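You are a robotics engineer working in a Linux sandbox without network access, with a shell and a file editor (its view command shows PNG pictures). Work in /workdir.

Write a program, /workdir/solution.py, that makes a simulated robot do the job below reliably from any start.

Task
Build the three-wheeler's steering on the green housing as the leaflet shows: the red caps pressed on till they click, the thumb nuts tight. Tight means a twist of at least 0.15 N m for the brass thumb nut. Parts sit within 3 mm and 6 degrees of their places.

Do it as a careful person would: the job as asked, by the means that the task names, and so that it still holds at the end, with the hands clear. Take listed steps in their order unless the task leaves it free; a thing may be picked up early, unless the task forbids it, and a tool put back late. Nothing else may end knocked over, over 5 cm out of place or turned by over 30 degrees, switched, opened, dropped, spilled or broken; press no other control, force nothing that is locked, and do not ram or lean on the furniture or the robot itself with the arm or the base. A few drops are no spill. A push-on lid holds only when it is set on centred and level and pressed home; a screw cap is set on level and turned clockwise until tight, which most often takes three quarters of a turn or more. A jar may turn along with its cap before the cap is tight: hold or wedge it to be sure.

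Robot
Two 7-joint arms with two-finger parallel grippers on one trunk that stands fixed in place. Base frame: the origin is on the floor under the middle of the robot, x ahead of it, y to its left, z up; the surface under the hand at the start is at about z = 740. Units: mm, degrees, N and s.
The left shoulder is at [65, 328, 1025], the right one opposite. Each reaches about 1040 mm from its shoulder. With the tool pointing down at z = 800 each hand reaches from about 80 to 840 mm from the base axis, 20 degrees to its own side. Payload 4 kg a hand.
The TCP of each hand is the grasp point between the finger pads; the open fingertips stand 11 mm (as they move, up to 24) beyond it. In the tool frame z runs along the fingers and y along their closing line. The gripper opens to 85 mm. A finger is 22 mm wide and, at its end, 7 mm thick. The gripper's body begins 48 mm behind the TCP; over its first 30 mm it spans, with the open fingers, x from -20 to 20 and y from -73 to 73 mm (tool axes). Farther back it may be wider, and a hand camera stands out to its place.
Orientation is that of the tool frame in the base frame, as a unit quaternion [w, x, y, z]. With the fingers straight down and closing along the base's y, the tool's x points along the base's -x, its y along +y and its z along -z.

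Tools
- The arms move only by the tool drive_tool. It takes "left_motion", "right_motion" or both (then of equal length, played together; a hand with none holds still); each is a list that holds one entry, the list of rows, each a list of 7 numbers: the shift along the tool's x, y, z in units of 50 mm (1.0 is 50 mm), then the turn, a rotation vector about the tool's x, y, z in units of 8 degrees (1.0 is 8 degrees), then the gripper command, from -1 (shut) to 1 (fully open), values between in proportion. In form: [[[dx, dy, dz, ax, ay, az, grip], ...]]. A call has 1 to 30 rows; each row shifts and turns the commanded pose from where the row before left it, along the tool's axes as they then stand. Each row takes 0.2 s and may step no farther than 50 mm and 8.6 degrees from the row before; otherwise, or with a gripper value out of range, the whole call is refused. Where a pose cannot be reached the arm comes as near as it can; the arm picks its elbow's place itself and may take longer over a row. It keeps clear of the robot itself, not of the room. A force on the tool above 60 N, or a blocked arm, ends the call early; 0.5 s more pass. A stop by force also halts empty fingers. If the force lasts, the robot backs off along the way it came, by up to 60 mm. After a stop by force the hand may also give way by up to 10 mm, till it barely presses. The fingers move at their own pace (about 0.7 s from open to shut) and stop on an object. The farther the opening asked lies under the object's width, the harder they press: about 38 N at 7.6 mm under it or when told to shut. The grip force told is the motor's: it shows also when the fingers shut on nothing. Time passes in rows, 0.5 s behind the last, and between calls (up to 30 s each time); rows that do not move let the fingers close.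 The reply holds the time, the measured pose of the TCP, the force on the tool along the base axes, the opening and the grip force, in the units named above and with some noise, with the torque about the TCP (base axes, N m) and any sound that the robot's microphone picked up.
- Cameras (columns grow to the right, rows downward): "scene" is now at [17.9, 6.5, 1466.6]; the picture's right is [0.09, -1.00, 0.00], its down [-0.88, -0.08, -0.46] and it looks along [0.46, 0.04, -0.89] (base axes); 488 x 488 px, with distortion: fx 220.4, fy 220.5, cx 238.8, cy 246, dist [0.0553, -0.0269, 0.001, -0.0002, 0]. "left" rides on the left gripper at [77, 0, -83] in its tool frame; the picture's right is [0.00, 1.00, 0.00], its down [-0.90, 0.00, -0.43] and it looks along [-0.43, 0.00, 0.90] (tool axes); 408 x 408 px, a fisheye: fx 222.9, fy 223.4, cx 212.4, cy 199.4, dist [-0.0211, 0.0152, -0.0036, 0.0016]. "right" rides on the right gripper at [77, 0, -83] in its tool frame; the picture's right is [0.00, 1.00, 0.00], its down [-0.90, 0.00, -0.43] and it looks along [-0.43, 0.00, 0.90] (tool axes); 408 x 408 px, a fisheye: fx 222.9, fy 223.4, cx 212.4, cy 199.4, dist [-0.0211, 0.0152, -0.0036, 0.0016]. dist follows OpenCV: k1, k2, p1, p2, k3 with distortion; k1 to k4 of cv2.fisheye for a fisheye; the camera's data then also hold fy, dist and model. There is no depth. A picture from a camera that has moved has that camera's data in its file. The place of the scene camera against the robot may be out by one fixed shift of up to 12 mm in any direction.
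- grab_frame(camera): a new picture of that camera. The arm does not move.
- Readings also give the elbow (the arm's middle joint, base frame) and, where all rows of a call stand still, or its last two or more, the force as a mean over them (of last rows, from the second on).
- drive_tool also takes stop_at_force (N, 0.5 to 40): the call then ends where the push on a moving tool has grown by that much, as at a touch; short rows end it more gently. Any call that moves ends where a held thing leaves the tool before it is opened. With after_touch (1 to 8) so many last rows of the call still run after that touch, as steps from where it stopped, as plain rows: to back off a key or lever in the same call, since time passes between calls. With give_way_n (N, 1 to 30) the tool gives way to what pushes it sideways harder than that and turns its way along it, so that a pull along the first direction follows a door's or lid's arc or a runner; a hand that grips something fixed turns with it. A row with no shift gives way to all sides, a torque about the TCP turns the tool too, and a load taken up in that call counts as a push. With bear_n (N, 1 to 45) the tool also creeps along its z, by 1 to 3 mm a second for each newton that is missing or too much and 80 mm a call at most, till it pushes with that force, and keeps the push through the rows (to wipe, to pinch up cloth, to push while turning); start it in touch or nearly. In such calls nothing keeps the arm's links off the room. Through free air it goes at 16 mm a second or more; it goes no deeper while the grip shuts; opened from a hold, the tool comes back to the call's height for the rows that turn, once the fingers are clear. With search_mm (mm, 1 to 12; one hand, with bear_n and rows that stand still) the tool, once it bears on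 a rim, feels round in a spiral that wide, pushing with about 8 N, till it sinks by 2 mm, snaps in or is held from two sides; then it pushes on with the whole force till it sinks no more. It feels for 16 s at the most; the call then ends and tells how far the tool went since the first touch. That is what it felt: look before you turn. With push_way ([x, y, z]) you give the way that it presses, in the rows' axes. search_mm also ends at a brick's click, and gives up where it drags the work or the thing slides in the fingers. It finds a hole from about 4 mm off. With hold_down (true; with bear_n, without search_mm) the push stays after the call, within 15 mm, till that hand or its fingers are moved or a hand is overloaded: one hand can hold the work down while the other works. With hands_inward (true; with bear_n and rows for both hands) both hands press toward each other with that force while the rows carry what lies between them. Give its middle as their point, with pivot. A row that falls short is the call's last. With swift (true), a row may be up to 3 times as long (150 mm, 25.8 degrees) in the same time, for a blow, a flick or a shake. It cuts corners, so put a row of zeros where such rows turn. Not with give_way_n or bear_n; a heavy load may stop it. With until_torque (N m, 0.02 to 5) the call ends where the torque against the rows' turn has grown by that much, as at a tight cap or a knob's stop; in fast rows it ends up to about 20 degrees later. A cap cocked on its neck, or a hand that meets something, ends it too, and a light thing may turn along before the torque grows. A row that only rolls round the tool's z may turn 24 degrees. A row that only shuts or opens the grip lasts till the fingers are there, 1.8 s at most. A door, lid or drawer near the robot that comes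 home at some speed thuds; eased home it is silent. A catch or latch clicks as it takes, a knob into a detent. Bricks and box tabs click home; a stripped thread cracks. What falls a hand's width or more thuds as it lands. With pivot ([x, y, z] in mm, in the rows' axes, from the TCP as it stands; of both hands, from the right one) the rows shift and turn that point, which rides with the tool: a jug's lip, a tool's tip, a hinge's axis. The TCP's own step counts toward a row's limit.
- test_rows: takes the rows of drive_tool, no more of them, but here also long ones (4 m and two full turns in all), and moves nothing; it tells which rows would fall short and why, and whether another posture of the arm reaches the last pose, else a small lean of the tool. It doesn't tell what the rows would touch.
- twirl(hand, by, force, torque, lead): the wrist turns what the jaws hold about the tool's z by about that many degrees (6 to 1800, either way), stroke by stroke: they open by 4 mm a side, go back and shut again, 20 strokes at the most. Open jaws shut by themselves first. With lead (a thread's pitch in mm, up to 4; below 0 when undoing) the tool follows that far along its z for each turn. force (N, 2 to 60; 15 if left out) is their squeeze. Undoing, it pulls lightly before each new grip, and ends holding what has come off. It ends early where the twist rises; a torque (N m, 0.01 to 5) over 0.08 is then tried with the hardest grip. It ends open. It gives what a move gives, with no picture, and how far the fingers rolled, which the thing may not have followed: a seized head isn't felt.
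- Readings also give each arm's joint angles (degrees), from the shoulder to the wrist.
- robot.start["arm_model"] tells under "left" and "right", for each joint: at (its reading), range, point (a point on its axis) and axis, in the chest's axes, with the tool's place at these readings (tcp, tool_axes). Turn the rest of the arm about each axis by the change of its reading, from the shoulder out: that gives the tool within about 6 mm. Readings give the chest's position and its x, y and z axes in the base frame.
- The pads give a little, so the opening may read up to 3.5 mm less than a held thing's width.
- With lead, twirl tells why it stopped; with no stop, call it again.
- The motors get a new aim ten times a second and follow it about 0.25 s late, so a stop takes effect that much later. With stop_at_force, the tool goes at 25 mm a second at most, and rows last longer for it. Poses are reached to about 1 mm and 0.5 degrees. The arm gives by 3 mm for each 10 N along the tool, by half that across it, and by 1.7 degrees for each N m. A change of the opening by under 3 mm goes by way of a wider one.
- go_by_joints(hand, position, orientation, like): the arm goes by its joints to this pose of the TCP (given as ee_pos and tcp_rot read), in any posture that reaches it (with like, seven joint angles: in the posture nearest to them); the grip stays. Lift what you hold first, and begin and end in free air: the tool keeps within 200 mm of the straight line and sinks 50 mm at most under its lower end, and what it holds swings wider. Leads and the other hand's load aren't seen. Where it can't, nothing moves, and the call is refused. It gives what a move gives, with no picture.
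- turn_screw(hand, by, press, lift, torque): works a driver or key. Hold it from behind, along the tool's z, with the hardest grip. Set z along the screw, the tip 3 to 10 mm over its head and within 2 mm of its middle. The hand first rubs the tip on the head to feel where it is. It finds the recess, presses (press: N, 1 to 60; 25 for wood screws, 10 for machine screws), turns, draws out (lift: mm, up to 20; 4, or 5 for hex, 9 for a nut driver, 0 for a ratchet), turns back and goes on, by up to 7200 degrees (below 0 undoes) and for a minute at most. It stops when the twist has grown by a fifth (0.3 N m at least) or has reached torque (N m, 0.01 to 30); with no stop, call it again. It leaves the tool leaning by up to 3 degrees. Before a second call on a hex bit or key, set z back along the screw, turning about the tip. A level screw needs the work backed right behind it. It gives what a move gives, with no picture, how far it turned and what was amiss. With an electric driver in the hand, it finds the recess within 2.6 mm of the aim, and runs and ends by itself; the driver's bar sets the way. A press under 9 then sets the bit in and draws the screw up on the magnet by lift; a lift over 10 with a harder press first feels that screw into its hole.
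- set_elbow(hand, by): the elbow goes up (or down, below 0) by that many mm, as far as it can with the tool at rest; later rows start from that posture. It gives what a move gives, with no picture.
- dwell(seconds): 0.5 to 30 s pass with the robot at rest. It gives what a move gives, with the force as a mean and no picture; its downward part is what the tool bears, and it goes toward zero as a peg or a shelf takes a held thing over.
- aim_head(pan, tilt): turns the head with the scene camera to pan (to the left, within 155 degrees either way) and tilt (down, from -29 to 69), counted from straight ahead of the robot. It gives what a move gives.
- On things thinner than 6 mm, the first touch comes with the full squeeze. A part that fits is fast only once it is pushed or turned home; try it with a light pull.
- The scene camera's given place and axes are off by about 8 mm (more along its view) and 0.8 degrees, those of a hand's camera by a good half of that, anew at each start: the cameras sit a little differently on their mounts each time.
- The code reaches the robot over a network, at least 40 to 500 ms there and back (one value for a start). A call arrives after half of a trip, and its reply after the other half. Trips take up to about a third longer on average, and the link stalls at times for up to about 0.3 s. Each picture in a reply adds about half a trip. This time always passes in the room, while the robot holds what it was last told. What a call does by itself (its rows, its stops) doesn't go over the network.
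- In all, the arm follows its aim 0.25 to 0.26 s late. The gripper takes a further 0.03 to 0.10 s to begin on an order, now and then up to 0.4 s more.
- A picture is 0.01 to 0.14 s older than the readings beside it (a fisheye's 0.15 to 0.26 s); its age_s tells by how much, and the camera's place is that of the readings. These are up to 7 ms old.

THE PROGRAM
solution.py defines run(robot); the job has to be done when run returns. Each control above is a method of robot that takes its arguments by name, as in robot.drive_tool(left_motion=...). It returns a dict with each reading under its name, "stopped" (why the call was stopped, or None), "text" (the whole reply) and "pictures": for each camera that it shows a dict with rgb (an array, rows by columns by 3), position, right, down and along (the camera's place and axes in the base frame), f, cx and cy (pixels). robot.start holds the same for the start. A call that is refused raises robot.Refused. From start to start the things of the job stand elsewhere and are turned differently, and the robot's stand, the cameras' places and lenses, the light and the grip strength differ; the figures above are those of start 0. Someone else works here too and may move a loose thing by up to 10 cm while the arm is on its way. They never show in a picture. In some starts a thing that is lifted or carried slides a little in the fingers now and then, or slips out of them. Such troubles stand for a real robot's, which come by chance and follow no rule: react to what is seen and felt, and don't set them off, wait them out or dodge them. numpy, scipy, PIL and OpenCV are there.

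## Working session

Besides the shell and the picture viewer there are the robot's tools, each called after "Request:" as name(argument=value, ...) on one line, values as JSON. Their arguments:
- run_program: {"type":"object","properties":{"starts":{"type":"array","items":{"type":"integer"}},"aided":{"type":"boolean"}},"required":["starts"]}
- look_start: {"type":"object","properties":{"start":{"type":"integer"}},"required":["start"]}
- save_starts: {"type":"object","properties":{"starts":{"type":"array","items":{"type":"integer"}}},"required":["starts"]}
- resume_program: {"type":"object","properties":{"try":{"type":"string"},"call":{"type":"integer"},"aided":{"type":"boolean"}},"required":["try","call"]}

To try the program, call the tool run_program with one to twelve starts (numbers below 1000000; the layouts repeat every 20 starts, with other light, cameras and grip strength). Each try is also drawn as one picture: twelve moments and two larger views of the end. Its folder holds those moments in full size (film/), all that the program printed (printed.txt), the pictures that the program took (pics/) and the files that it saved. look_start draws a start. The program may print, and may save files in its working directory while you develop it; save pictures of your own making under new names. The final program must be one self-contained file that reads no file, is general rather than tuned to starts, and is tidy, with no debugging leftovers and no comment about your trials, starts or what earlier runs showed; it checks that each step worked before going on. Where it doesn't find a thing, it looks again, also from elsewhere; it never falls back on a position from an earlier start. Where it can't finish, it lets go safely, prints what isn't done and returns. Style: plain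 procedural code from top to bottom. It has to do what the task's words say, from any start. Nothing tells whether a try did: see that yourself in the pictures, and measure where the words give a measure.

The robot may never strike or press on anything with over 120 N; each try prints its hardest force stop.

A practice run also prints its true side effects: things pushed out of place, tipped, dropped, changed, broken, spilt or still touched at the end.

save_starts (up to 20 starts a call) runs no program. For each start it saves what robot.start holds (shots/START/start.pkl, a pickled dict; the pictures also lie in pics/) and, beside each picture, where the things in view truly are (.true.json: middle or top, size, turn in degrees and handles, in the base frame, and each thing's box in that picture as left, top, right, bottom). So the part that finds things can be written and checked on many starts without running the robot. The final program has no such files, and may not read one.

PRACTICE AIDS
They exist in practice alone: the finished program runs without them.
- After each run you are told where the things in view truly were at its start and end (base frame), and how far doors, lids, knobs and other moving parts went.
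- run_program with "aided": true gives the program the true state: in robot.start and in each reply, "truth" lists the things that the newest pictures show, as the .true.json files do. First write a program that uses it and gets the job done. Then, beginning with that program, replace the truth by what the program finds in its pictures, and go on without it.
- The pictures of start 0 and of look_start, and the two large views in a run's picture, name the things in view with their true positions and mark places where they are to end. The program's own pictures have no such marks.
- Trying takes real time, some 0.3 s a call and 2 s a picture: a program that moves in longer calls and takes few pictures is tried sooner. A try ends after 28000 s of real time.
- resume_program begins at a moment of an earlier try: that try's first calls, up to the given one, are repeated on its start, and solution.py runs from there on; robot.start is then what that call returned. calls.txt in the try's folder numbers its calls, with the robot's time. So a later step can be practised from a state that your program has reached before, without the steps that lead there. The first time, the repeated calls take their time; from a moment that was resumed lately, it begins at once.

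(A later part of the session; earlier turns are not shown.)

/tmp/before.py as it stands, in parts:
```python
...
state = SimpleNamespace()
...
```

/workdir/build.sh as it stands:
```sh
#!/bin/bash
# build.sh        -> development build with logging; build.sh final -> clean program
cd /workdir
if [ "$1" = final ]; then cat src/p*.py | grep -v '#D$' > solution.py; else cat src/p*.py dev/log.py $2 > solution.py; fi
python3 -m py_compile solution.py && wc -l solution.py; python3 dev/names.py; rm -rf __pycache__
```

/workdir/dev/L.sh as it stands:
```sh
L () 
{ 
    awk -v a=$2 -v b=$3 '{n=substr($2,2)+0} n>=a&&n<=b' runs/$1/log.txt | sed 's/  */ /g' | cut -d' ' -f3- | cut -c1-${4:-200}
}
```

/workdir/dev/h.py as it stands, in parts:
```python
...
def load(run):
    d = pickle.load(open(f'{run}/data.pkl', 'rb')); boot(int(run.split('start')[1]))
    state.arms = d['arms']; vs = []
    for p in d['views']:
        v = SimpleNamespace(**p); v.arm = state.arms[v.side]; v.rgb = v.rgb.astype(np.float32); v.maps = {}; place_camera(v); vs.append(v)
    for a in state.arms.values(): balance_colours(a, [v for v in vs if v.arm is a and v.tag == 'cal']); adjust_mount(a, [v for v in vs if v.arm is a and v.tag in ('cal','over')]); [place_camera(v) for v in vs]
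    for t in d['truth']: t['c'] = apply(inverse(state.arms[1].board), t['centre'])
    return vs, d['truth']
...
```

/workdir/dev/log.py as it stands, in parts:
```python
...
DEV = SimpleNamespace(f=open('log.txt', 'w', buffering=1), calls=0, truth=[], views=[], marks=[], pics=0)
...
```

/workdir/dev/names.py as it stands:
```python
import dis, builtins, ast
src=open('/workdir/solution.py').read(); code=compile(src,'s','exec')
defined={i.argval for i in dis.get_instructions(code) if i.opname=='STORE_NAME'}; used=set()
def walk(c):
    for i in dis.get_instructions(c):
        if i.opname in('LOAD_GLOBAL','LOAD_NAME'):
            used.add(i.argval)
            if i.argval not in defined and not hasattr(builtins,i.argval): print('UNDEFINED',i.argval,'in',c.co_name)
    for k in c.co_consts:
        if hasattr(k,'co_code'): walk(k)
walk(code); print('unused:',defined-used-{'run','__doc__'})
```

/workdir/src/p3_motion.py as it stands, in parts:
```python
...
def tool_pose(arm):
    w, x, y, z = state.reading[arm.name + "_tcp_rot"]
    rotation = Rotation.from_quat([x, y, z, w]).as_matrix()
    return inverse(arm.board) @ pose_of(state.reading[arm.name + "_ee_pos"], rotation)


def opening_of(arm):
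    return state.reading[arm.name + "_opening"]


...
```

```bash
cd /workdir; cat dev/ev.sh; dev/ev.sh '035*' | cut -c1-220; source dev/L.sh; grep -n "=====\|NEIGHBOUR\|gripped\|MOVE\|NO PLAN" runs/035_start166/log.txt | head -40 | cut -c1-200
```

```text
#!/bin/bash
# unusual events of the runs
for d in /workdir/runs/$1; do echo "## ${d##*/} $(tail -1 $d/log.txt)"; python3 - $d/log.txt <<'PY'
import sys,re
cur=None; seen={}; 
for l in open(sys.argv[1]):
    l=re.sub(' +',' ',l.strip()); w=l.split(' ',2); b=w[2]
    if b.startswith('====='):
        again=b==cur; cur=b
        if not again: continue
    elif not re.search(r'NO PLAN|NOT FOUND|LOST|REPLAN|TRAVEL|no travel|MISSING|examined.*False|^! (?!.*snap)(?!twirl.*rose to)|draw out|caught False|rest \(|[A-Z]{4,}:',b): continue
    k=(cur,b[:8]); seen[k]=seen.get(k,0)+1
    if seen[k]<=2: print(' ',w[1],(cur or '')[6:].replace('.00',''),'|','again' if b.startswith('==') else b[:170])
PY
done
## 035_start166  1626.9 #657 END cpu 54.52
  #121 block 18 | again
  #136 block 18 | NEIGHBOUR: rod [140.8 105.5 -21.5] [139.8 104.8 -19.5]
  #387 rod 0 | SLID: [-0.2 0.5 -8.8 -1.2 1.9 0.6]
## 035_start172  1865.4 #794 END cpu 83.98
  #291 knuckle -68 | MOVE right 24 deep cost 17.64 stand 12 tool [ 0.7 0.2 -0.7] rest ([-174.9 -423.1 -26.4] [ 0. -0.6 -0.8])
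  #299 knuckle -68 | draw out [-17.5 -30.3 0. ]
  #304 knuckle -68 | ! drive_tool [] stopped in row 9 (right hand): the held thing left the tool; the commanded pose is now the [0.0, 0.0, -0.5] [0.0, -0.5, 1.9]
  #304 knuckle -68 | TRAVEL FAILED [-192.1 -392. 40. ] [-0.7 -0.2 -0.7] 511.39 174.88 [ -3. 49. -13. 48.1 41.6 56.4 83.1] [ -0.9 52.6 -0. 85.2 -13.2 86.6 -65. ]
  #304 knuckle -68 | LOST
  #306 knuckle -68 | again
  #341 knuckle -68 | draw out [-10. 0. 0.]
  #345 knuckle -68 | REPLAN True (27.20 False)
  #369 knuckle -68 | again
  #376 knuckle -68 | MOVE left 7 plain cost 21.86 stand 0 tool [-0.4 -0.7 -0.5] rest ([-246.4 42.4 -27.7] [-0.9 -0.4 -0. ])
  #421 knuckle -68 | SLID: [-5.5 -0.1 2.2 0.6 4.6 -0.5]
  #463 rod 0 | ! drive_tool ['heard: thud'] stopped in row 13 (left hand): the held thing left the tool; the commanded pose is now the [0.2, -1.8, 0.5] [-0.4, -0.4, -0.3]
  #463 rod 0 | TRAVEL FAILED [-49.6 0.5 78.2] [ 0. -0. -1.] 243.63 20.67 [-19.2 47.6 14.7 57.4 -11.3 76.2 13.9] [-35.6 45.7 -0. 70.6 -0.3 62.9 -35.7]
  #463 rod 0 | LOST
  #487 rod 0 | again
  #505 rod 0 | REPLAN True (3.46 False)
  #506 rod 0 | ! drive_tool [] stopped in row 19 (left hand): the held thing left the tool; the commanded pose is now the [-0.3, 0.1, -0.2] [0.0, -0.4, 0.0]
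  #506 rod 0 | TRAVEL FAILED [ 15. 480.9 9.4] [ 0. 0. -1.] 2.51 0.22 [15.6 47.5 -4.8 82.1 7.8 50.2 97.2] [ 12.8 47.5 0. 81.6 3.4 50.3 100.5]
  #506 rod 0 | LOST
  #530 rod 0 | again
## 035_start173  1628.4 #667 END cpu 49.69
  #243 knuckle 68 | CLEAR: rod
  #249 knuckle 68 | MOVE left 28 plain cost 3.52 stand 0 tool [-0. 0. -1.] rest ([-215.4 -99.8 -37. ] [0. 0.2 1. ])
  #314 knuckle -68 | MOVE right 24 deep cost 8.50 stand 0 tool [-0.1 -0.6 -0.8] rest ([-225. -382.4 -40.7] [-0.8 -0.6 0. ])
  #333 knuckle -68 | again
  #365 knuckle -68 | ASTRAY: [ 0.9 5.5 -8.7 -0.3 0.1 1. ] 56 [ 29. 55.9 -2.1 51.1 8.1 69. 124.4] time: 743.4
  #365 knuckle -68 | TRAVEL FAILED [ -0.8 -75.4 78.6] [ 0. 0.1 -1. ] 10.29 1.10 [ 29. 55.9 -2.1 51.1 8.1 69. 124.4] [ 27.9 54.6 0. 52.4 6.4 68.5 125.9]
## 035_start174  1418.3 #604 END cpu 40.23
  #271 knuckle 68 | SLID: [ 0.9 0.5 -4.9 1.2 -3.2 -0.1]
## 035_start175  1546.0 #571 END cpu 44.12
  #292 knuckle -68 | SLID: [ 2. -0.2 -3.9 -0.6 -3.1 0.6]
## 035_start176  1626.2 #671 END cpu 57.12
  #66 reflector 0 | REPLAN True (16.12 False)
  #88 reflector 0 | again
  #98 reflector 0 | MOVE left 40 plain cost 12.70 stand 0 tool [ 0. -0.7 -0.7] rest ([-215. -100. -38.] [0. 0. 1.])
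  #114 reflector 0 | again
## 035_start177  1639.5 #628 END cpu 43.61
## 035_start178  1534.4 #623 END cpu 46.56
  #252 knuckle 68 | MOVE left 24 deep cost 7.30 stand 36 tool [ 0.3 -0.7 -0.7] rest ([-182.4 -0. -46.1] [0. 0.6 0.8])
  #272 knuckle 68 | again
  #375 rod 0 | HOUSING: 0.75 0.75 [-0.3 0.1 0. 0. 0. 0.4]
  #375 rod 0 | HOUSING: 0.75 0.75 [-0. 0.1 0.4 -0. 1. 0.4]
## 035_start179  1603.3 #689 END cpu 49.56
  #242 knuckle 68 | MOVE left 24 deep cost 14.33 stand 24 tool [-0.4 0.4 -0.8] rest ([-174.2 180.9 -29.5] [-0.6 0.6 -0.6])
  #254 knuckle 68 | REPLAN False (12.85 False)
  #259 knuckle 68 | again
  #267 knuckle 68 | MOVE left 24 plain cost 7.93 stand 0 tool [-0.6 -0.6 -0.6] rest ([-183.7 283. -43.4] [-0.6 0.6 0.6])
  #286 knuckle 68 | again
  #332 knuckle -68 | MOVE right 24 deep cost 6.64 stand 24 tool [ 0.1 0.7 -0.7] rest ([-186.8 -416.3 -46.1] [ 0. -0.6 0.8])
  #345 knuckle -68 | REPLAN False (4.94 False)
  #351 knuckle -68 | again
  #409 rod 0 | HOUSING: 0.74 0.74 [ 0.2 -0.5 0. 0. 0. 0. ]
  #409 rod 0 | HOUSING: 0.74 0.77 [ 0. -0.6 -0.4 -0.1 0.6 0.1]
## 035_start180  1921.3 #758 END cpu 60.27
  #97 block 18 | MOVE left 26 plain cost 7.25 stand 0 tool [ 0.4 -0.6 -0.7] rest ([ 15. 470. -44.] [0. 0. 1.])
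  #121 block 18 | again
  #294 knuckle 68 | MOVE left 24 deep cost 13.48 stand 0 tool [ 0.1 0.6 -0.8] rest ([-219.2 80.9 -29.5] [-0.6 0.6 -0.6])
  #309 knuckle 68 | again
  #319 knuckle 68 | MOVE left 24 plain cost 7.92 stand 0 tool [-0.6 -0.6 -0.6] rest ([-228.7 183. -43.4] [-0.6 0.6 0.6])
  #337 knuckle 68 | again
  #388 knuckle -68 | MOVE right 24 deep cost 7.93 stand 0 tool [-0.1 0.6 -0.8] rest ([-225. -382.4 -40.7] [-0.8 -0.6 0. ])
  #404 knuckle -68 | again
  #453 knuckle -68 | DOUBT: knuckle True
  #483 rod 0 | HOUSING: 0.74 0.74 [-0.2 0. 0. 0. 0. 0.3]
  #483 rod 0 | HOUSING: 0.74 0.75 [ 0.2 0.1 -0.1 -0.3 0.7 0.2]
## 035_start181  1723.9 #698 END cpu 61.45
  #483 plate 0 | REPLAN True (3.88 False)
  #500 plate 0 | again
  #615 nut -32 | MOVE right 24 plain cost 4.94 stand 0 tool [ 0. -0. -1.] rest ([-175. -100. -42.7] [0. 0. 1.])
  #631 nut -32 | again
## 035_start182  1812.9 #734 END cpu 69.43
  #228 knuckle 68 | MOVE left 24 deep cost 14.10 stand 36 tool [-0.4 0.7 -0.5] rest ([-225. 282.4 -40.7] [-0.8 0.6 0. ])
  #242 knuckle 68 | REPLAN True (11.06 False)
  #246 knuckle 68 | again
  #310 knuckle -68 | REPLAN False (0.00 True)
  #342 rod 0 | MOVE left 28 plain cost 16.61 stand 0 tool [-0. -0. -1.] rest ([-216.2 -2.1 -41.9] [ 1. 0. -0.3])
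  #355 rod 0 | again
  #380 rod 0 | TRAVEL FAILED [-72.3 -0.2 73.5] [ 0.7 0. -0.7] 1.46 0.21 [-78.8 46.5 48.8 115.2 -17.1 -3.4 146.7] [-46.5 38. -0. 114. 102.1 32.6 39.6]
  #533 nut 32 | ! drive_tool ['heard: thud'] stopped in row 16 (left hand): the held thing left the tool; the commanded pose is now the [-0.9, -1.2, 0.3] [-0.6, 0.1, -0.1]
  #533 nut 32 | TRAVEL FAILED [ 0.3 32.1 86.4] [ 0. -0. -1.] 119.18 0.45 [ -9.9 44.6 -9.8 63.6 7. 72.2 -18.6] [-24.4 52.3 -0. 55.3 0. 72.3 -24.5]
  #533 nut 32 | LOST
  #559 nut 32 | again
  #568 nut 32 | MOVE left 24 plain cost 15.14 stand 0 tool [-0. -0.7 -0.7] rest ([-175. 202.1 -36.8] [1. 0. 0.])
  #587 nut 32 | again
  #593 nut 32 | MOVE left 24 plain cost 7.56 stand 0 tool [-0. 0.7 -0.7] rest ([ 15. 470. -42.7] [0. 0. 1.])
19:   98.2 #49 ===== reflector 0.00
22:  114.6 #55 MOVE left 40 plain cost 0.34 stand 0 tool [-0.  0. -1.] rest None
24:  134.1 #63 gripped 40.00 40 [-1.1 -1.2  0.6]
35:  171.5 #85 ===== block 18.00
38:  183.3 #91 MOVE left 26 plain cost 1.02 stand 0 tool [ 0.  0. -1.] rest None
40:  196.9 #98 gripped 0.00 26 [-0.8 -0.3 -0.3]
46:  243.9 #121 ===== block 18.00
50:  278.2 #136 NEIGHBOUR: rod [140.8 105.5 -21.5] [139.8 104.8 -19.5]
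51:  278.2 #136 MOVE left 26 plain cost 0.20 stand 0 tool [ 0.  0. -1.] rest None
53:  299.8 #149 gripped 26.00 26 [ 0.9 -0.4 -0.2]
63:  335.7 #169 ===== block -18.00
66:  348.2 #175 MOVE left 16 plain cost 2.38 stand 0 tool [ 0.  0. -1.] rest None
68:  363.9 #185 gripped 15.80 16 [ 0.7  1.3 -0.2]
77:  392.3 #200 ===== bush 68.00
80:  406.2 #206 MOVE left 20.50 plain cost 0.34 stand 0 tool [ 0.  0. -1.] rest None
83:  421.8 #214 gripped 20.10 20.50 [-0.2  0.3 -0.2]
96:  486.8 #240 ===== bush -68.00
99:  503.1 #247 MOVE right 20.50 plain cost 0.34 stand 0 tool [ 0.  0. -1.] rest None
101:  519.1 #257 gripped 20.30 20.50 [1.5 0.3 0.3]
110:  555.9 #274 ===== knuckle 68.00
113:  578.5 #283 MOVE left 24 deep cost 1.41 stand 24 tool [-0.5 -0.2 -0.8] rest None
115:  595.7 #294 gripped 23.90 38.64 [0.2 0.8 0.8]
126:  641.6 #316 ===== knuckle -68.00
130:  692.4 #332 MOVE right 24 deep cost 1.17 stand 0 tool [ 0.3  0.5 -0.8] rest None
132:  714.3 #343 gripped 23.80 24 [-1.3 -1.1  1.7]
142:  760.2 #364 ===== rod 0.00
146:  779.7 #373 MOVE left 28 plain cost 0.00 stand 0 tool [-0.  0. -1.] rest None
148:  796.5 #383 gripped 27.90 28 [-0.7  0.4  1.2]
167:  850.9 #418 ===== cap 68.00
170:  865.8 #424 MOVE left 15 plain cost 0.00 stand 0 tool [ 0. -0. -1.] rest None
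173:  884.0 #436 gripped 14.60 15 [-0.1 -1.7 -0.7]
186:  929.1 #460 ===== cap -68.00
189:  945.8 #467 MOVE right 15 plain cost 0.00 stand 0 tool [-0.  0. -1.] rest None
191:  960.1 #476 gripped 15.00 15 [ 0.6 -1.7 -0.7]
203:  998.3 #496 ===== plate 0.00
206: 1016.3 #503 MOVE right 32 plain cost 0.72 stand 0 tool [ 0.   0.3 -1. ] rest None
208: 1030.1 #511 gripped 32.00 32 [-0.   0.2 -0.1]
219: 1073.9 #535 ===== nut 32.00
222: 1090.4 #542 MOVE left 24 plain cost 0.00 stand 0 tool [-0.  0. -1.] rest None
224: 1106.4 #553 gripped 24.80 24 [-0.1  0.3  0.2]
```

```bash
cd /workdir && cat dev/t_resume2.py; ls dev; sed -n 1,18p runs/035_start166/log.txt | cut -c1-200; ls runs/035_start166/*.pkl | head -3
```

```text
def take_stock():
    d = pickle.load(open(RESUME, 'rb'))
    now = state.robot.start['time']
    call = min((l.split() for l in open(RESUME.replace('data.pkl', 'calls.txt'))), key=lambda w: abs(float(w[1]) - now))[0]
    v = [v for v in d['views'] if v['call'] <= int(call) + 1][-1]
    state.arms, state.cloth, state.housing = d['arms'], d['cloth'], v['housing']; DEV.calls = int(call)
    for k, (p, pose) in enumerate(zip(state.parts, v['poses'])): p.pose, p.fitted = pose, k < FITTED
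    for arm in state.arms.values(): arm.aim, arm.opening = tool_pose(arm), opening_of(arm)
    state.housing_seen = False
    return True
def make_arm(*a): return None
RESUME = '/workdir/runs/030_start148/data.pkl'; FITTED = 5
_attempt = attempt
def attempt(part):
    if part.name == 'cap': return False
    return _attempt(part)
L.sh
ba.py
base.py
block.pkl
c1.py
c10.py
c11.py
c12.py
c13.py
c14.py
c15.py
c16.py
c17.py
c18.py
c19.py
c2.py
c20.py
c21.py
c3.py
c4.py
c5.py
c6.py
c7.py
c8.py
c9.py
cap.pkl
chk.py
collect.py
d1.py
d10.py
d11.py
d12.py
d13.py
d14.py
d15.py
d2.py
d3.py
d4.py
d5.py
d6.py
d7.py
d8.py
d9.py
drops.py
e1.py
e2.py
e3.py
e_hold.py
e_ident.py
e_pin.py
e_plan.py
e_re.py
e_re2.py
e_survey.py
ed.py
ev.sh
f1.py
f2.py
f3.py
f4.py
f5.py
f6.py
f7.py
fit_h.py
fit_h2.py
fit_k.py
fit_k2.py
fit_o.py
g.py
h.pkl
h.py
h2.pkl
iktest.py
k.pkl
knuckle.pkl
log.py
mc.py
mc2.py
mc3.py
mc4.py
mc_drop.pkl
mc_moved.pkl
mc_start.pkl
mcb.py
mcb1.pkl
mcb1r.pkl
mcb2.pkl
mcb2.py
mcb2r.pkl
mcb3.py
mcb4.py
moved.py
names.py
nudge.py
poses20.pkl
poses22.pkl
poses25.pkl
poses29.pkl
poses31.pkl
poses32.pkl
poses33.pkl
poses34.pkl
poses36.pkl
poses39.pkl
push.py
rec.py
retries.py
rod.pkl
rod_sum.py
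room.py
show.py
slips.py
st.py
su.py
t1.py
t2.py
t3.py
t4.py
t5.py
t_askew.py
t_drop.py
t_push.py
t_resume.py
t_resume2.py
t_rod.py
t_slip.py
t_slip2.py
t_tail.py
vt.py
   44.2 #15 elbow -10.50 387.58
   58.8 #26 board [586.1  86.  791.7] [0.  0.  0.1] [  -4.5  -32.1 -104.8] [-0.   0.   0.1] [1. 1. 1.]
   83.0 #38 elbow 15.50 895.78
   98.2 #49 board [586.2  86.  791.8] [0.  0.  0.1] [  -0.1  -33.8 -116.4] [0.2 0.1 0.6] [1.  0.9 0.9]
   98.2 #49   ? reflector [  18.2 -108.8  -25.8] tilt 0 [-0.  0.  1.]
   98.2 #49   ? block [ 91.4  66.9 -31.5] tilt 0 [ 0. -0.  1.]
   98.2 #49   ? block [ 89.5 -82.9 -32. ] tilt 0 [ 0. -0.  1.]
   98.2 #49   ? bush [-70.5 195.1 -30.3] tilt 0 [ 0. -0.  1.]
   98.2 #49   ? bush [ -70.8 -194.9  -29.8] tilt 0 [0. 0. 1.]
   98.2 #49   ? knuckle [ 50.5 334.8 -10.4] tilt 35 [-0.   0.6  0.8]
   98.2 #49   ? knuckle [  36.9 -264.9  -10.5] tilt 35 [ 0.1 -0.6  0.8]
   98.2 #49   ? rod [140.8 105.5 -21.4] tilt 0 [ 0. -0.  1.]
   98.2 #49   ? cap [-70.4 255.2 -27.5] tilt 0 [ 0. -0.  1.]
   98.2 #49   ? cap [ -70.7 -255.2  -26.5] tilt 0 [-0.  0.  1.]
   98.2 #49   ? plate [ 139.7 -104.8  -26.7] tilt 0 [-0.  0.  1.]
   98.2 #49   ? nut [-70.4 313.8 -24.1] tilt 0 [-0. -0.  1.]
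   98.2 #49   ? nut [ -71.  -315.1  -25.4] tilt 0 [0. 0. 1.]
   98.2 #49 checkpoint 0
runs/035_start166/cp0.pkl
runs/035_start166/cp1.pkl
runs/035_start166/cp10.pkl
```

```bash
cd /workdir && cat > dev/t_stale.py <<'E'
def take_stock():
    d = pickle.load(open('/workdir/runs/035_start166/cp1.pkl', 'rb'))
    state.arms, state.cloth, state.housing = d['arms'], d['cloth'], d['housing']; DEV.calls = 107
    for p, (pose, fitted) in zip(state.parts, d['parts']): p.pose, p.fitted = pose, fitted
    for arm in state.arms.values(): arm.aim, arm.opening = tool_pose(arm), opening_of(arm)
    return True
def make_arm(*a): return None
_attempt = attempt
def attempt(part):
    if part.name == 'cap': return False
    return _attempt(part)
E
./build.sh dev dev/t_stale.py
```

```text
2299 solution.py
unused: {'copy', 'os'}
```

Request:
resume_program(try="034_start166", call=107)

```text
start 166: the program ran to its end; ended at 1158 s after 451 calls; force stops 0; side effects: none; picture: runs/036_start166/film.png
truly, at the start (base frame, mm): white nylon bush middle [516.0, 281.0, 762.0], turned -90.0 degrees; pink wheel knuckle middle [636.0, 421.0, 782.0], turned 18.0 degrees; yellow return block middle [676.0, 3.0, 760.0], turned 6.0 degrees; white nylon bush middle [516.0, -109.0, 762.0], turned -90.0 degrees; pink wheel knuckle middle [624.0, -179.0, 782.0], turned 81.0 degrees; yellow return block middle [678.0, 153.0, 760.0], turned -27.0 degrees; silver track rod middle [726.0, 191.0, 772.0], turned -90.0 degrees; blue clamp plate middle [726.0, -19.0, 766.0], turned -90.0 degrees; orange reflector middle [605.0, -23.0, 766.0], turned -138.0 degrees; red push-on cap middle [516.0, 341.0, 766.0], turned 90.0 degrees; brass thumb nut middle [516.0, 401.0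, 766.0], turned 90.0 degrees; red push-on cap middle [516.0, -169.0, 766.0], turned 90.0 degrees; brass thumb nut middle [516.0, -229.0, 766.0], turned 90.0 degrees; green steering housing middle [587.0, 86.0, 811.0], turned -90.0 degrees; steering board middle [616.0, 86.0, 776.0], turned -90.0 degrees
truly, at the end (base frame, mm): pink wheel knuckle middle [582.0, 179.0, 807.0], turned -89.0 degrees; yellow return block middle [536.0, 68.0, 800.0], turned 91.0 degrees; pink wheel knuckle middle [583.0, -6.0, 807.0], turned -90.0 degrees; yellow return block middle [536.0, 104.0, 800.0], turned -89.0 degrees; silver track rod middle [537.0, 86.0, 812.0], turned -90.0 degrees; blue clamp plate middle [726.0, -19.0, 766.0], turned -90.0 degrees; orange reflector middle [509.0, 85.0, 806.0], turned -91.0 degrees; red push-on cap middle [516.0, 341.0, 766.0], turned 90.0 degrees; brass thumb nut middle [516.0, 401.0, 766.0], turned 90.0 degrees; red push-on cap middle [516.0, -169.0, 766.0], turned 90.0 degrees; brass thumb nut middle [516.0, -229.0, 766.0], turned 90.0 degrees; green steering housing middle [588.0, 86.0, 811.0], turned -90.0 degrees; red towel middle [425.0, -659.0, 759.0], its own corners [[329.0, -710.0, 758.0], [354.0, -578.0, 743.0], [364.0, -581.0, 758.0], [449.0, -730.0, 781.0]], 29% lying open; steering board middle [616.0, 86.0, 776.0], turned -90.0 degrees
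Not fitted: cap, cap, plate, nut, nut
```

```bash
cd /workdir && dev/ev.sh '036*' | cut -c1-220; head -50 runs/036_start166/log.txt | cut -c1-190; dev/ev.sh '035_start182' | tail -5 | cut -c1-200;  source dev/L.sh; L 035_start181 595 640 200; L 035_start173 355 372 220
```

```text
## 036_start166  1158.1 #558 END cpu 64.88
  #136 block 18 | again
  #149 block 18 | NEIGHBOUR: block [ 89.5 -82.9 -32. ] [ 89.7 -83.2 -32. ]
  #171 block 18 | NEIGHBOUR: rod [140.8 105.5 -21.5] [117.4 134.2 -31.1]
  #416 rod 0 | MOVE left 28 plain cost 17.49 stand 0 tool [ 0. 0. -1.] rest ([ 13.8 472.1 -41.9] [ 1. 0. -0.3])
  #426 rod 0 | ! drive_tool [] stopped in row 22 (left hand): the held thing left the tool; the commanded pose is now the [-0.2, 1.1, 0.0] [0.5, 0.3, 0.6]
  #426 rod 0 | TRAVEL FAILED [ 25.6 451.3 0.4] [-0.2 0.3 -1. ] 155.91 58.36 [ -3.3 52.2 13.4 60.1 -0.8 71.3 -56.4] [ 11.9 56. 0. 67.4 18.7 63.6 -117.6]
  #426 rod 0 | LOST
  #428 rod 0 | again
  #452 rod 0 | REPLAN True (20.59 False)
  #473 rod 0 | again
  #483 rod 0 | MOVE left 28 plain cost 8.75 stand 0 tool [ 0. 0.6 -0.8] rest ([ 14.5 470. -37. ] [0. 0.2 1. ])
  215.1 #107 checkpoint 1
  215.1 #107 ===== block 18.00
  224.3 #110 elbow 8.30 446.08
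  230.2 #115 examined block [ 91.4  66.9 -31.5] True
  230.2 #115   ? block [ 86.5  65.8 -32. ] tilt 0 [0. 0. 1.]
  230.2 #115 MOVE left 26 plain cost 0.38 stand 0 tool [ 0.  0. -1.] rest None
  236.4 #117 recheck 0.87 26.95 [0.1 0.1 0. ]
  248.9 #122 gripped 32.00 26 [-0.8 -1.3  0.3]
  261.5 #130 examined block [ 86.5  65.8 -32. ] True
  277.7 #136 housing 0.92 439.48 [-0.2  0.1  0.   0.   0.   0.2]
  277.7 #136   ? block [ 83.2  66.2 -32. ] tilt 0 [ 0. -0.  1.]
  277.7 #136 ===== block 18.00
  293.8 #143 examined block [ 83.2  66.2 -32. ] True
  293.8 #143   ? block [ 83.2  66.2 -32. ] tilt 0 [ 0. -0.  1.]
  305.4 #149 examined block [ 89.5 -82.9 -32. ] True
  305.4 #149 NEIGHBOUR: block [ 89.5 -82.9 -32. ] [ 89.7 -83.2 -32. ]
  321.1 #156 elbow -16.80 399.31
  360.3 #171 examined rod [117.4 134.2 -31.1] True
  360.3 #171 examined rod [140.8 105.5 -21.5] True
  360.3 #171 NEIGHBOUR: rod [140.8 105.5 -21.5] [117.4 134.2 -31.1]
  379.4 #178 examined plate [ 139.7 -104.8  -26.7] True
  379.4 #178 NEIGHBOUR: plate [ 139.7 -104.8  -26.7] [ 139.8 -105.3  -25.6]
  379.4 #178 MOVE left 16 plain cost 2.51 stand 0 tool [ 0.  0. -1.] rest None
  391.7 #181 recheck 0.98 27.33 [-0.1 -0.1  0. ]
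  403.4 #190 gripped 15.90 16 [-0.2  0.5  0.8]
  405.3 #192 hold 0.93 31.99 [0.  0.2 0.  0.1 0.1 0.1] slid 0.93 31.49 [-0.   0.2  0.1  0.1  0.6  0.1]
  412.4 #195 elbow -18.90 414.59
  412.4 #196 housing 0.94 183.65 [-0.5  0.2  0.   0.   0.   0.1]
  412.4 #196 hold 0.97 34.06 [ 0.6  0.1  0.1 -0.   0.2 -0.1] slid 0.98 34.40 [ 0.   0.1  1.2 -0.1 -0.1 -0.1]
  420.0 #202 lowered [ 0.2  0.9  1.7 -0.1  0.1 -0. ] [-0.2, -0.2, 1.3] True
  437.4 #209 elbow 10.10 466.91
  450.1 #215 elbow -10.80 445.27
  450.1 #216 housing 0.92 449.78 [-0.4  1.   0.   0.   0.  -0.4]
  450.1 #216 sits 0.93 64.86 [0.  0.3 0.6 0.4 0.6 0.3]
  450.1 #216   ? block [-50.3  19.6   8.6] tilt 1 [-0.  0.  1.]
  450.1 #216 checkpoint 2
  450.1 #216 ===== block -18.00
  462.6 #222 examined block [ 89.7 -83.2 -32. ] True
  462.6 #222   ? block [ 89.7 -83.1 -32. ] tilt 0 [-0. -0.  1.]
  462.6 #222 MOVE left 16 plain cost 2.38 stand 0 tool [ 0. -0. -1.] rest None
  467.4 #224 recheck 0.95 30.14 [-0.  -0.3  0. ]
  474.4 #228 gripped 15.90 16 [0.6 0.4 1.3]
  476.3 #230 hold 0.94 22.80 [ 0.3  0.2 -0.  -0.  -0.4  0.1] slid 0.94 22.86 [ 0.2  0.2  0.1 -0.1 -1.7  0.2]
  481.4 #232 housing 0.90 164.13 [-0.   0.7  0.   0.   0.  -0.4]
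  481.4 #232 hold 0.93 23.39 [ 0.  -0.  -0.1 -0.  -0.6 -0.1] slid 0.96 23.42 [ 0.2 -0.  -0.5 -0.1 -1.7 -0.1]
  489.5 #238 lowered [-0.6  0.7  0.3 -0.1  0.   0.3] [2.0, 0.0, 0.7] True
  505.9 #246 housing 0.90 418.46 [-0.3  0.9  0.   0.   0.  -0.4]
  505.9 #246 sits 0.80 50.36 [-0.7  0.5  0.8 -0.3 -0.4  0.5]
  505.9 #246   ? block [-51.1 -16.3   8.8] tilt 1 [ 0. -0.  1.]
  505.9 #246 checkpoint 3
  #533 nut 32 | LOST
  #559 nut 32 | again
  #568 nut 32 | MOVE left 24 plain cost 15.14 stand 0 tool [-0. -0.7 -0.7] rest ([-175. 202.1 -36.8] [1. 0. 0.])
  #587 nut 32 | again
  #593 nut 32 | MOVE left 24 plain cost 7.56 stand 0 tool [-0. 0.7 -0.7] rest ([ 15. 470. -42.7] [0. 0. 1.])
#598 ! twirl [] the twist at the wrist rose to the torque asked for [0.6, 0.7, 0.5] [-0.5, 0.3, -0.4]
#598 twirled [-0.7 0.5 22.8] 373.00
#603 elbow 14.90 448.69
#608 housing 0.83 282.84 [0.4 0.6 0. 0. 0. 0.1]
#608 sits 0.76 54.90 [-0.4 0.2 0.4 -1.3 0.3 -1.2]
#608 ? nut [-0.1 32.8 43.4] tilt 1 [-0. -0. 1.]
#608 checkpoint 12
#608 ===== nut -32.00
#615 examined nut [ -70.3 -313.8 -22. ] True
#615 ? nut [ -70.3 -315.5 -25.7] tilt 0 [ 0. -0. 1.]
#615 MOVE right 24 plain cost 4.94 stand 0 tool [ 0. -0. -1.] rest ([-175. -100. -42.7] [0. 0. 1.])
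#617 recheck 0.95 27.53 [0.2 0.1 0. ]
#625 gripped 24.70 24 [ 1.6 -1.5 0.9]
#627 hold 0.88 27.15 [-0.5 0.2 -0.1 0. -0.9 0. ] slid 0.88 27.37 [-0.1 0.2 -0.7 0.1 -1.3 0. ]
#629 set down [-174.2 -102.2 -45.6] 0.05
#631 ===== nut -32.00
#637 examined nut [-174.2 -102.2 -43.6] True
#637 ? nut [-173.9 -103.1 -45.7] tilt 0 [0. 0. 1.]
#637 MOVE left 24 plain cost 1.83 stand 0 tool [ 0. 0. -1.] rest None
#360 lowered [-0.1 -0.1 35.4 -0. 0.1 -0.2] [-0.2, 0.2, -1.6] True
#361 searched [ 0.9 0.2 -0.4 1.7 -1. -1.8]
#365 ASTRAY: [ 0.9 5.5 -8.7 -0.3 0.1 1. ] 56 [ 29. 55.9 -2.1 51.1 8.1 69. 124.4] time: 743.4
#365 TRAVEL FAILED [ -0.8 -75.4 78.6] [ 0. 0.1 -1. ] 10.29 1.10 [ 29. 55.9 -2.1 51.1 8.1 69. 124.4] [ 27.9 54.6 0. 52.4 6.4 68.5 125.9]
```

```bash
cd /workdir && grep -n "#3[4-8][0-9] " runs/035_start173/log.txt | cut -c1-230; sed -n 356,372p runs/035_start173/calls.txt; grep -h "ASTRAY:" runs/03[0-6]*/log.txt | cut -c1-200 | head -20
```

```text
135:  671.5 #340 elbow 17.70 981.66
136:  671.5 #341 examined knuckle [-259.3 -397.6  -10.9] True
137:  671.5 #341   ? knuckle [-239.  -394.2  -22.8] tilt 90 [-0.8 -0.6  0. ]
138:  671.5 #341 MOVE right 24 deep cost 2.89 stand 0 tool [-0.5  0.6 -0.6] rest None
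139:  680.0 #344 elbow 14.60 1213.44
140:  680.0 #345 recheck 0.80 110.31 [-0.1  0.2  0. ]
141:  686.5 #349 gripped 24.20 24 [-0.3 -0.3 -0.4]
142:  688.4 #351 hold 0.81 137.82 [ 0.3  0.1  0.7  0.1  0.2 -0.4] slid 0.81 138.17 [ 0.3  0.2  0.7  0.   0.2 -0.4]
143:  698.5 #354 housing 0.94 73.22 [ 0.8  0.6  0.   0.   0.  -0.2]
144:  698.5 #354 hold 0.66 88.88 [-0.4  0.1  0.1  0.  -0.3  0.4] slid 0.66 88.91 [-0.4  0.1  0.1  0.  -0.3  0.4]
145:  705.7 #360 lowered [-0.1 -0.1 35.4 -0.   0.1 -0.2] [-0.2, 0.2, -1.6] True
146:  725.2 #361 searched [ 0.9  0.2 -0.4  1.7 -1.  -1.8]
147:  743.4 #365 ASTRAY: [ 0.9  5.5 -8.7 -0.3  0.1  1. ] 56 [ 29.   55.9  -2.1  51.1   8.1  69.  124.4] time: 743.4
148:  743.4 #365 TRAVEL FAILED [ -0.8 -75.4  78.6] [ 0.   0.1 -1. ] 10.29 1.10 [ 29.   55.9  -2.1  51.1   8.1  69.  124.4] [ 27.9  54.6   0.   52.4   6.4  68.5 125.9]
149:  761.0 #373 housing 0.89 336.78 [ 0.5  0.2  0.   0.   0.  -0.1]
150:  761.0 #373 sits 0.66 255.79 [-0.5  0.9 -0.   2.1 -0.4 -1.5]
151:  761.0 #373   ? knuckle [ -4.3 -91.9  15. ] tilt 2 [0. 0. 1.]
152:  761.0 #373 checkpoint 7
153:  761.0 #373 ===== rod 0.00
154:  775.5 #379 examined rod [-212.3 -100.7  -34.5] True
155:  775.5 #379   ? rod [-212.  -101.1  -34.3] tilt 11 [0.  0.2 1. ]
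156:  775.5 #379 MOVE left 28 plain cost 0.06 stand 0 tool [-0.2  0.1 -1. ] rest None
157:  787.5 #382 recheck 0.69 58.51 [-0.4  0.4  0. ]
158:  795.0 #387 gripped 27.80 28 [-1.6  0.8 -0.3]
159:  796.9 #389 hold 0.92 116.97 [-0.2 -0.1  0.9  0.1 -1.7  0.2] slid 0.92 115.71 [-0.2 -0.2  1.  -0.  -1.7  0.1]
356 701.1 s drive_tool
357 702.0 s drive_tool
358 702.9 s drive_tool
359 703.8 s drive_tool
360 705.7 s drive_tool
361 725.2 s drive_tool
362 727.1 s drive_tool
363 730.2 s drive_tool
364 737.5 s drive_tool
365 743.4 s drive_tool
366 749.3 s drive_tool
367 750.3 s go_by_joints
368 752.1 s drive_tool
369 752.3 s grab_frame
370 754.9 s drive_tool
371 755.0 s grab_frame
372 761.0 s drive_tool
  743.4 #365 ASTRAY: [ 0.9  5.5 -8.7 -0.3  0.1  1. ] 56 [ 29.   55.9  -2.1  51.1   8.1  69.  124.4] time: 743.4
```

```bash
cd /workdir && ./build.sh final && mkdir -p src_037 && cp src/* src_037/ && md5sum solution.py && awk 'length>120' solution.py | wc -l; grep -n "note(\|#D\|compare(\|checkpoint\|pickle\|open(" solution.py
```

```text
2171 solution.py
unused: set()
b63b5c0476e98d3ca988fcf18c4bc6e8  solution.py
0
```

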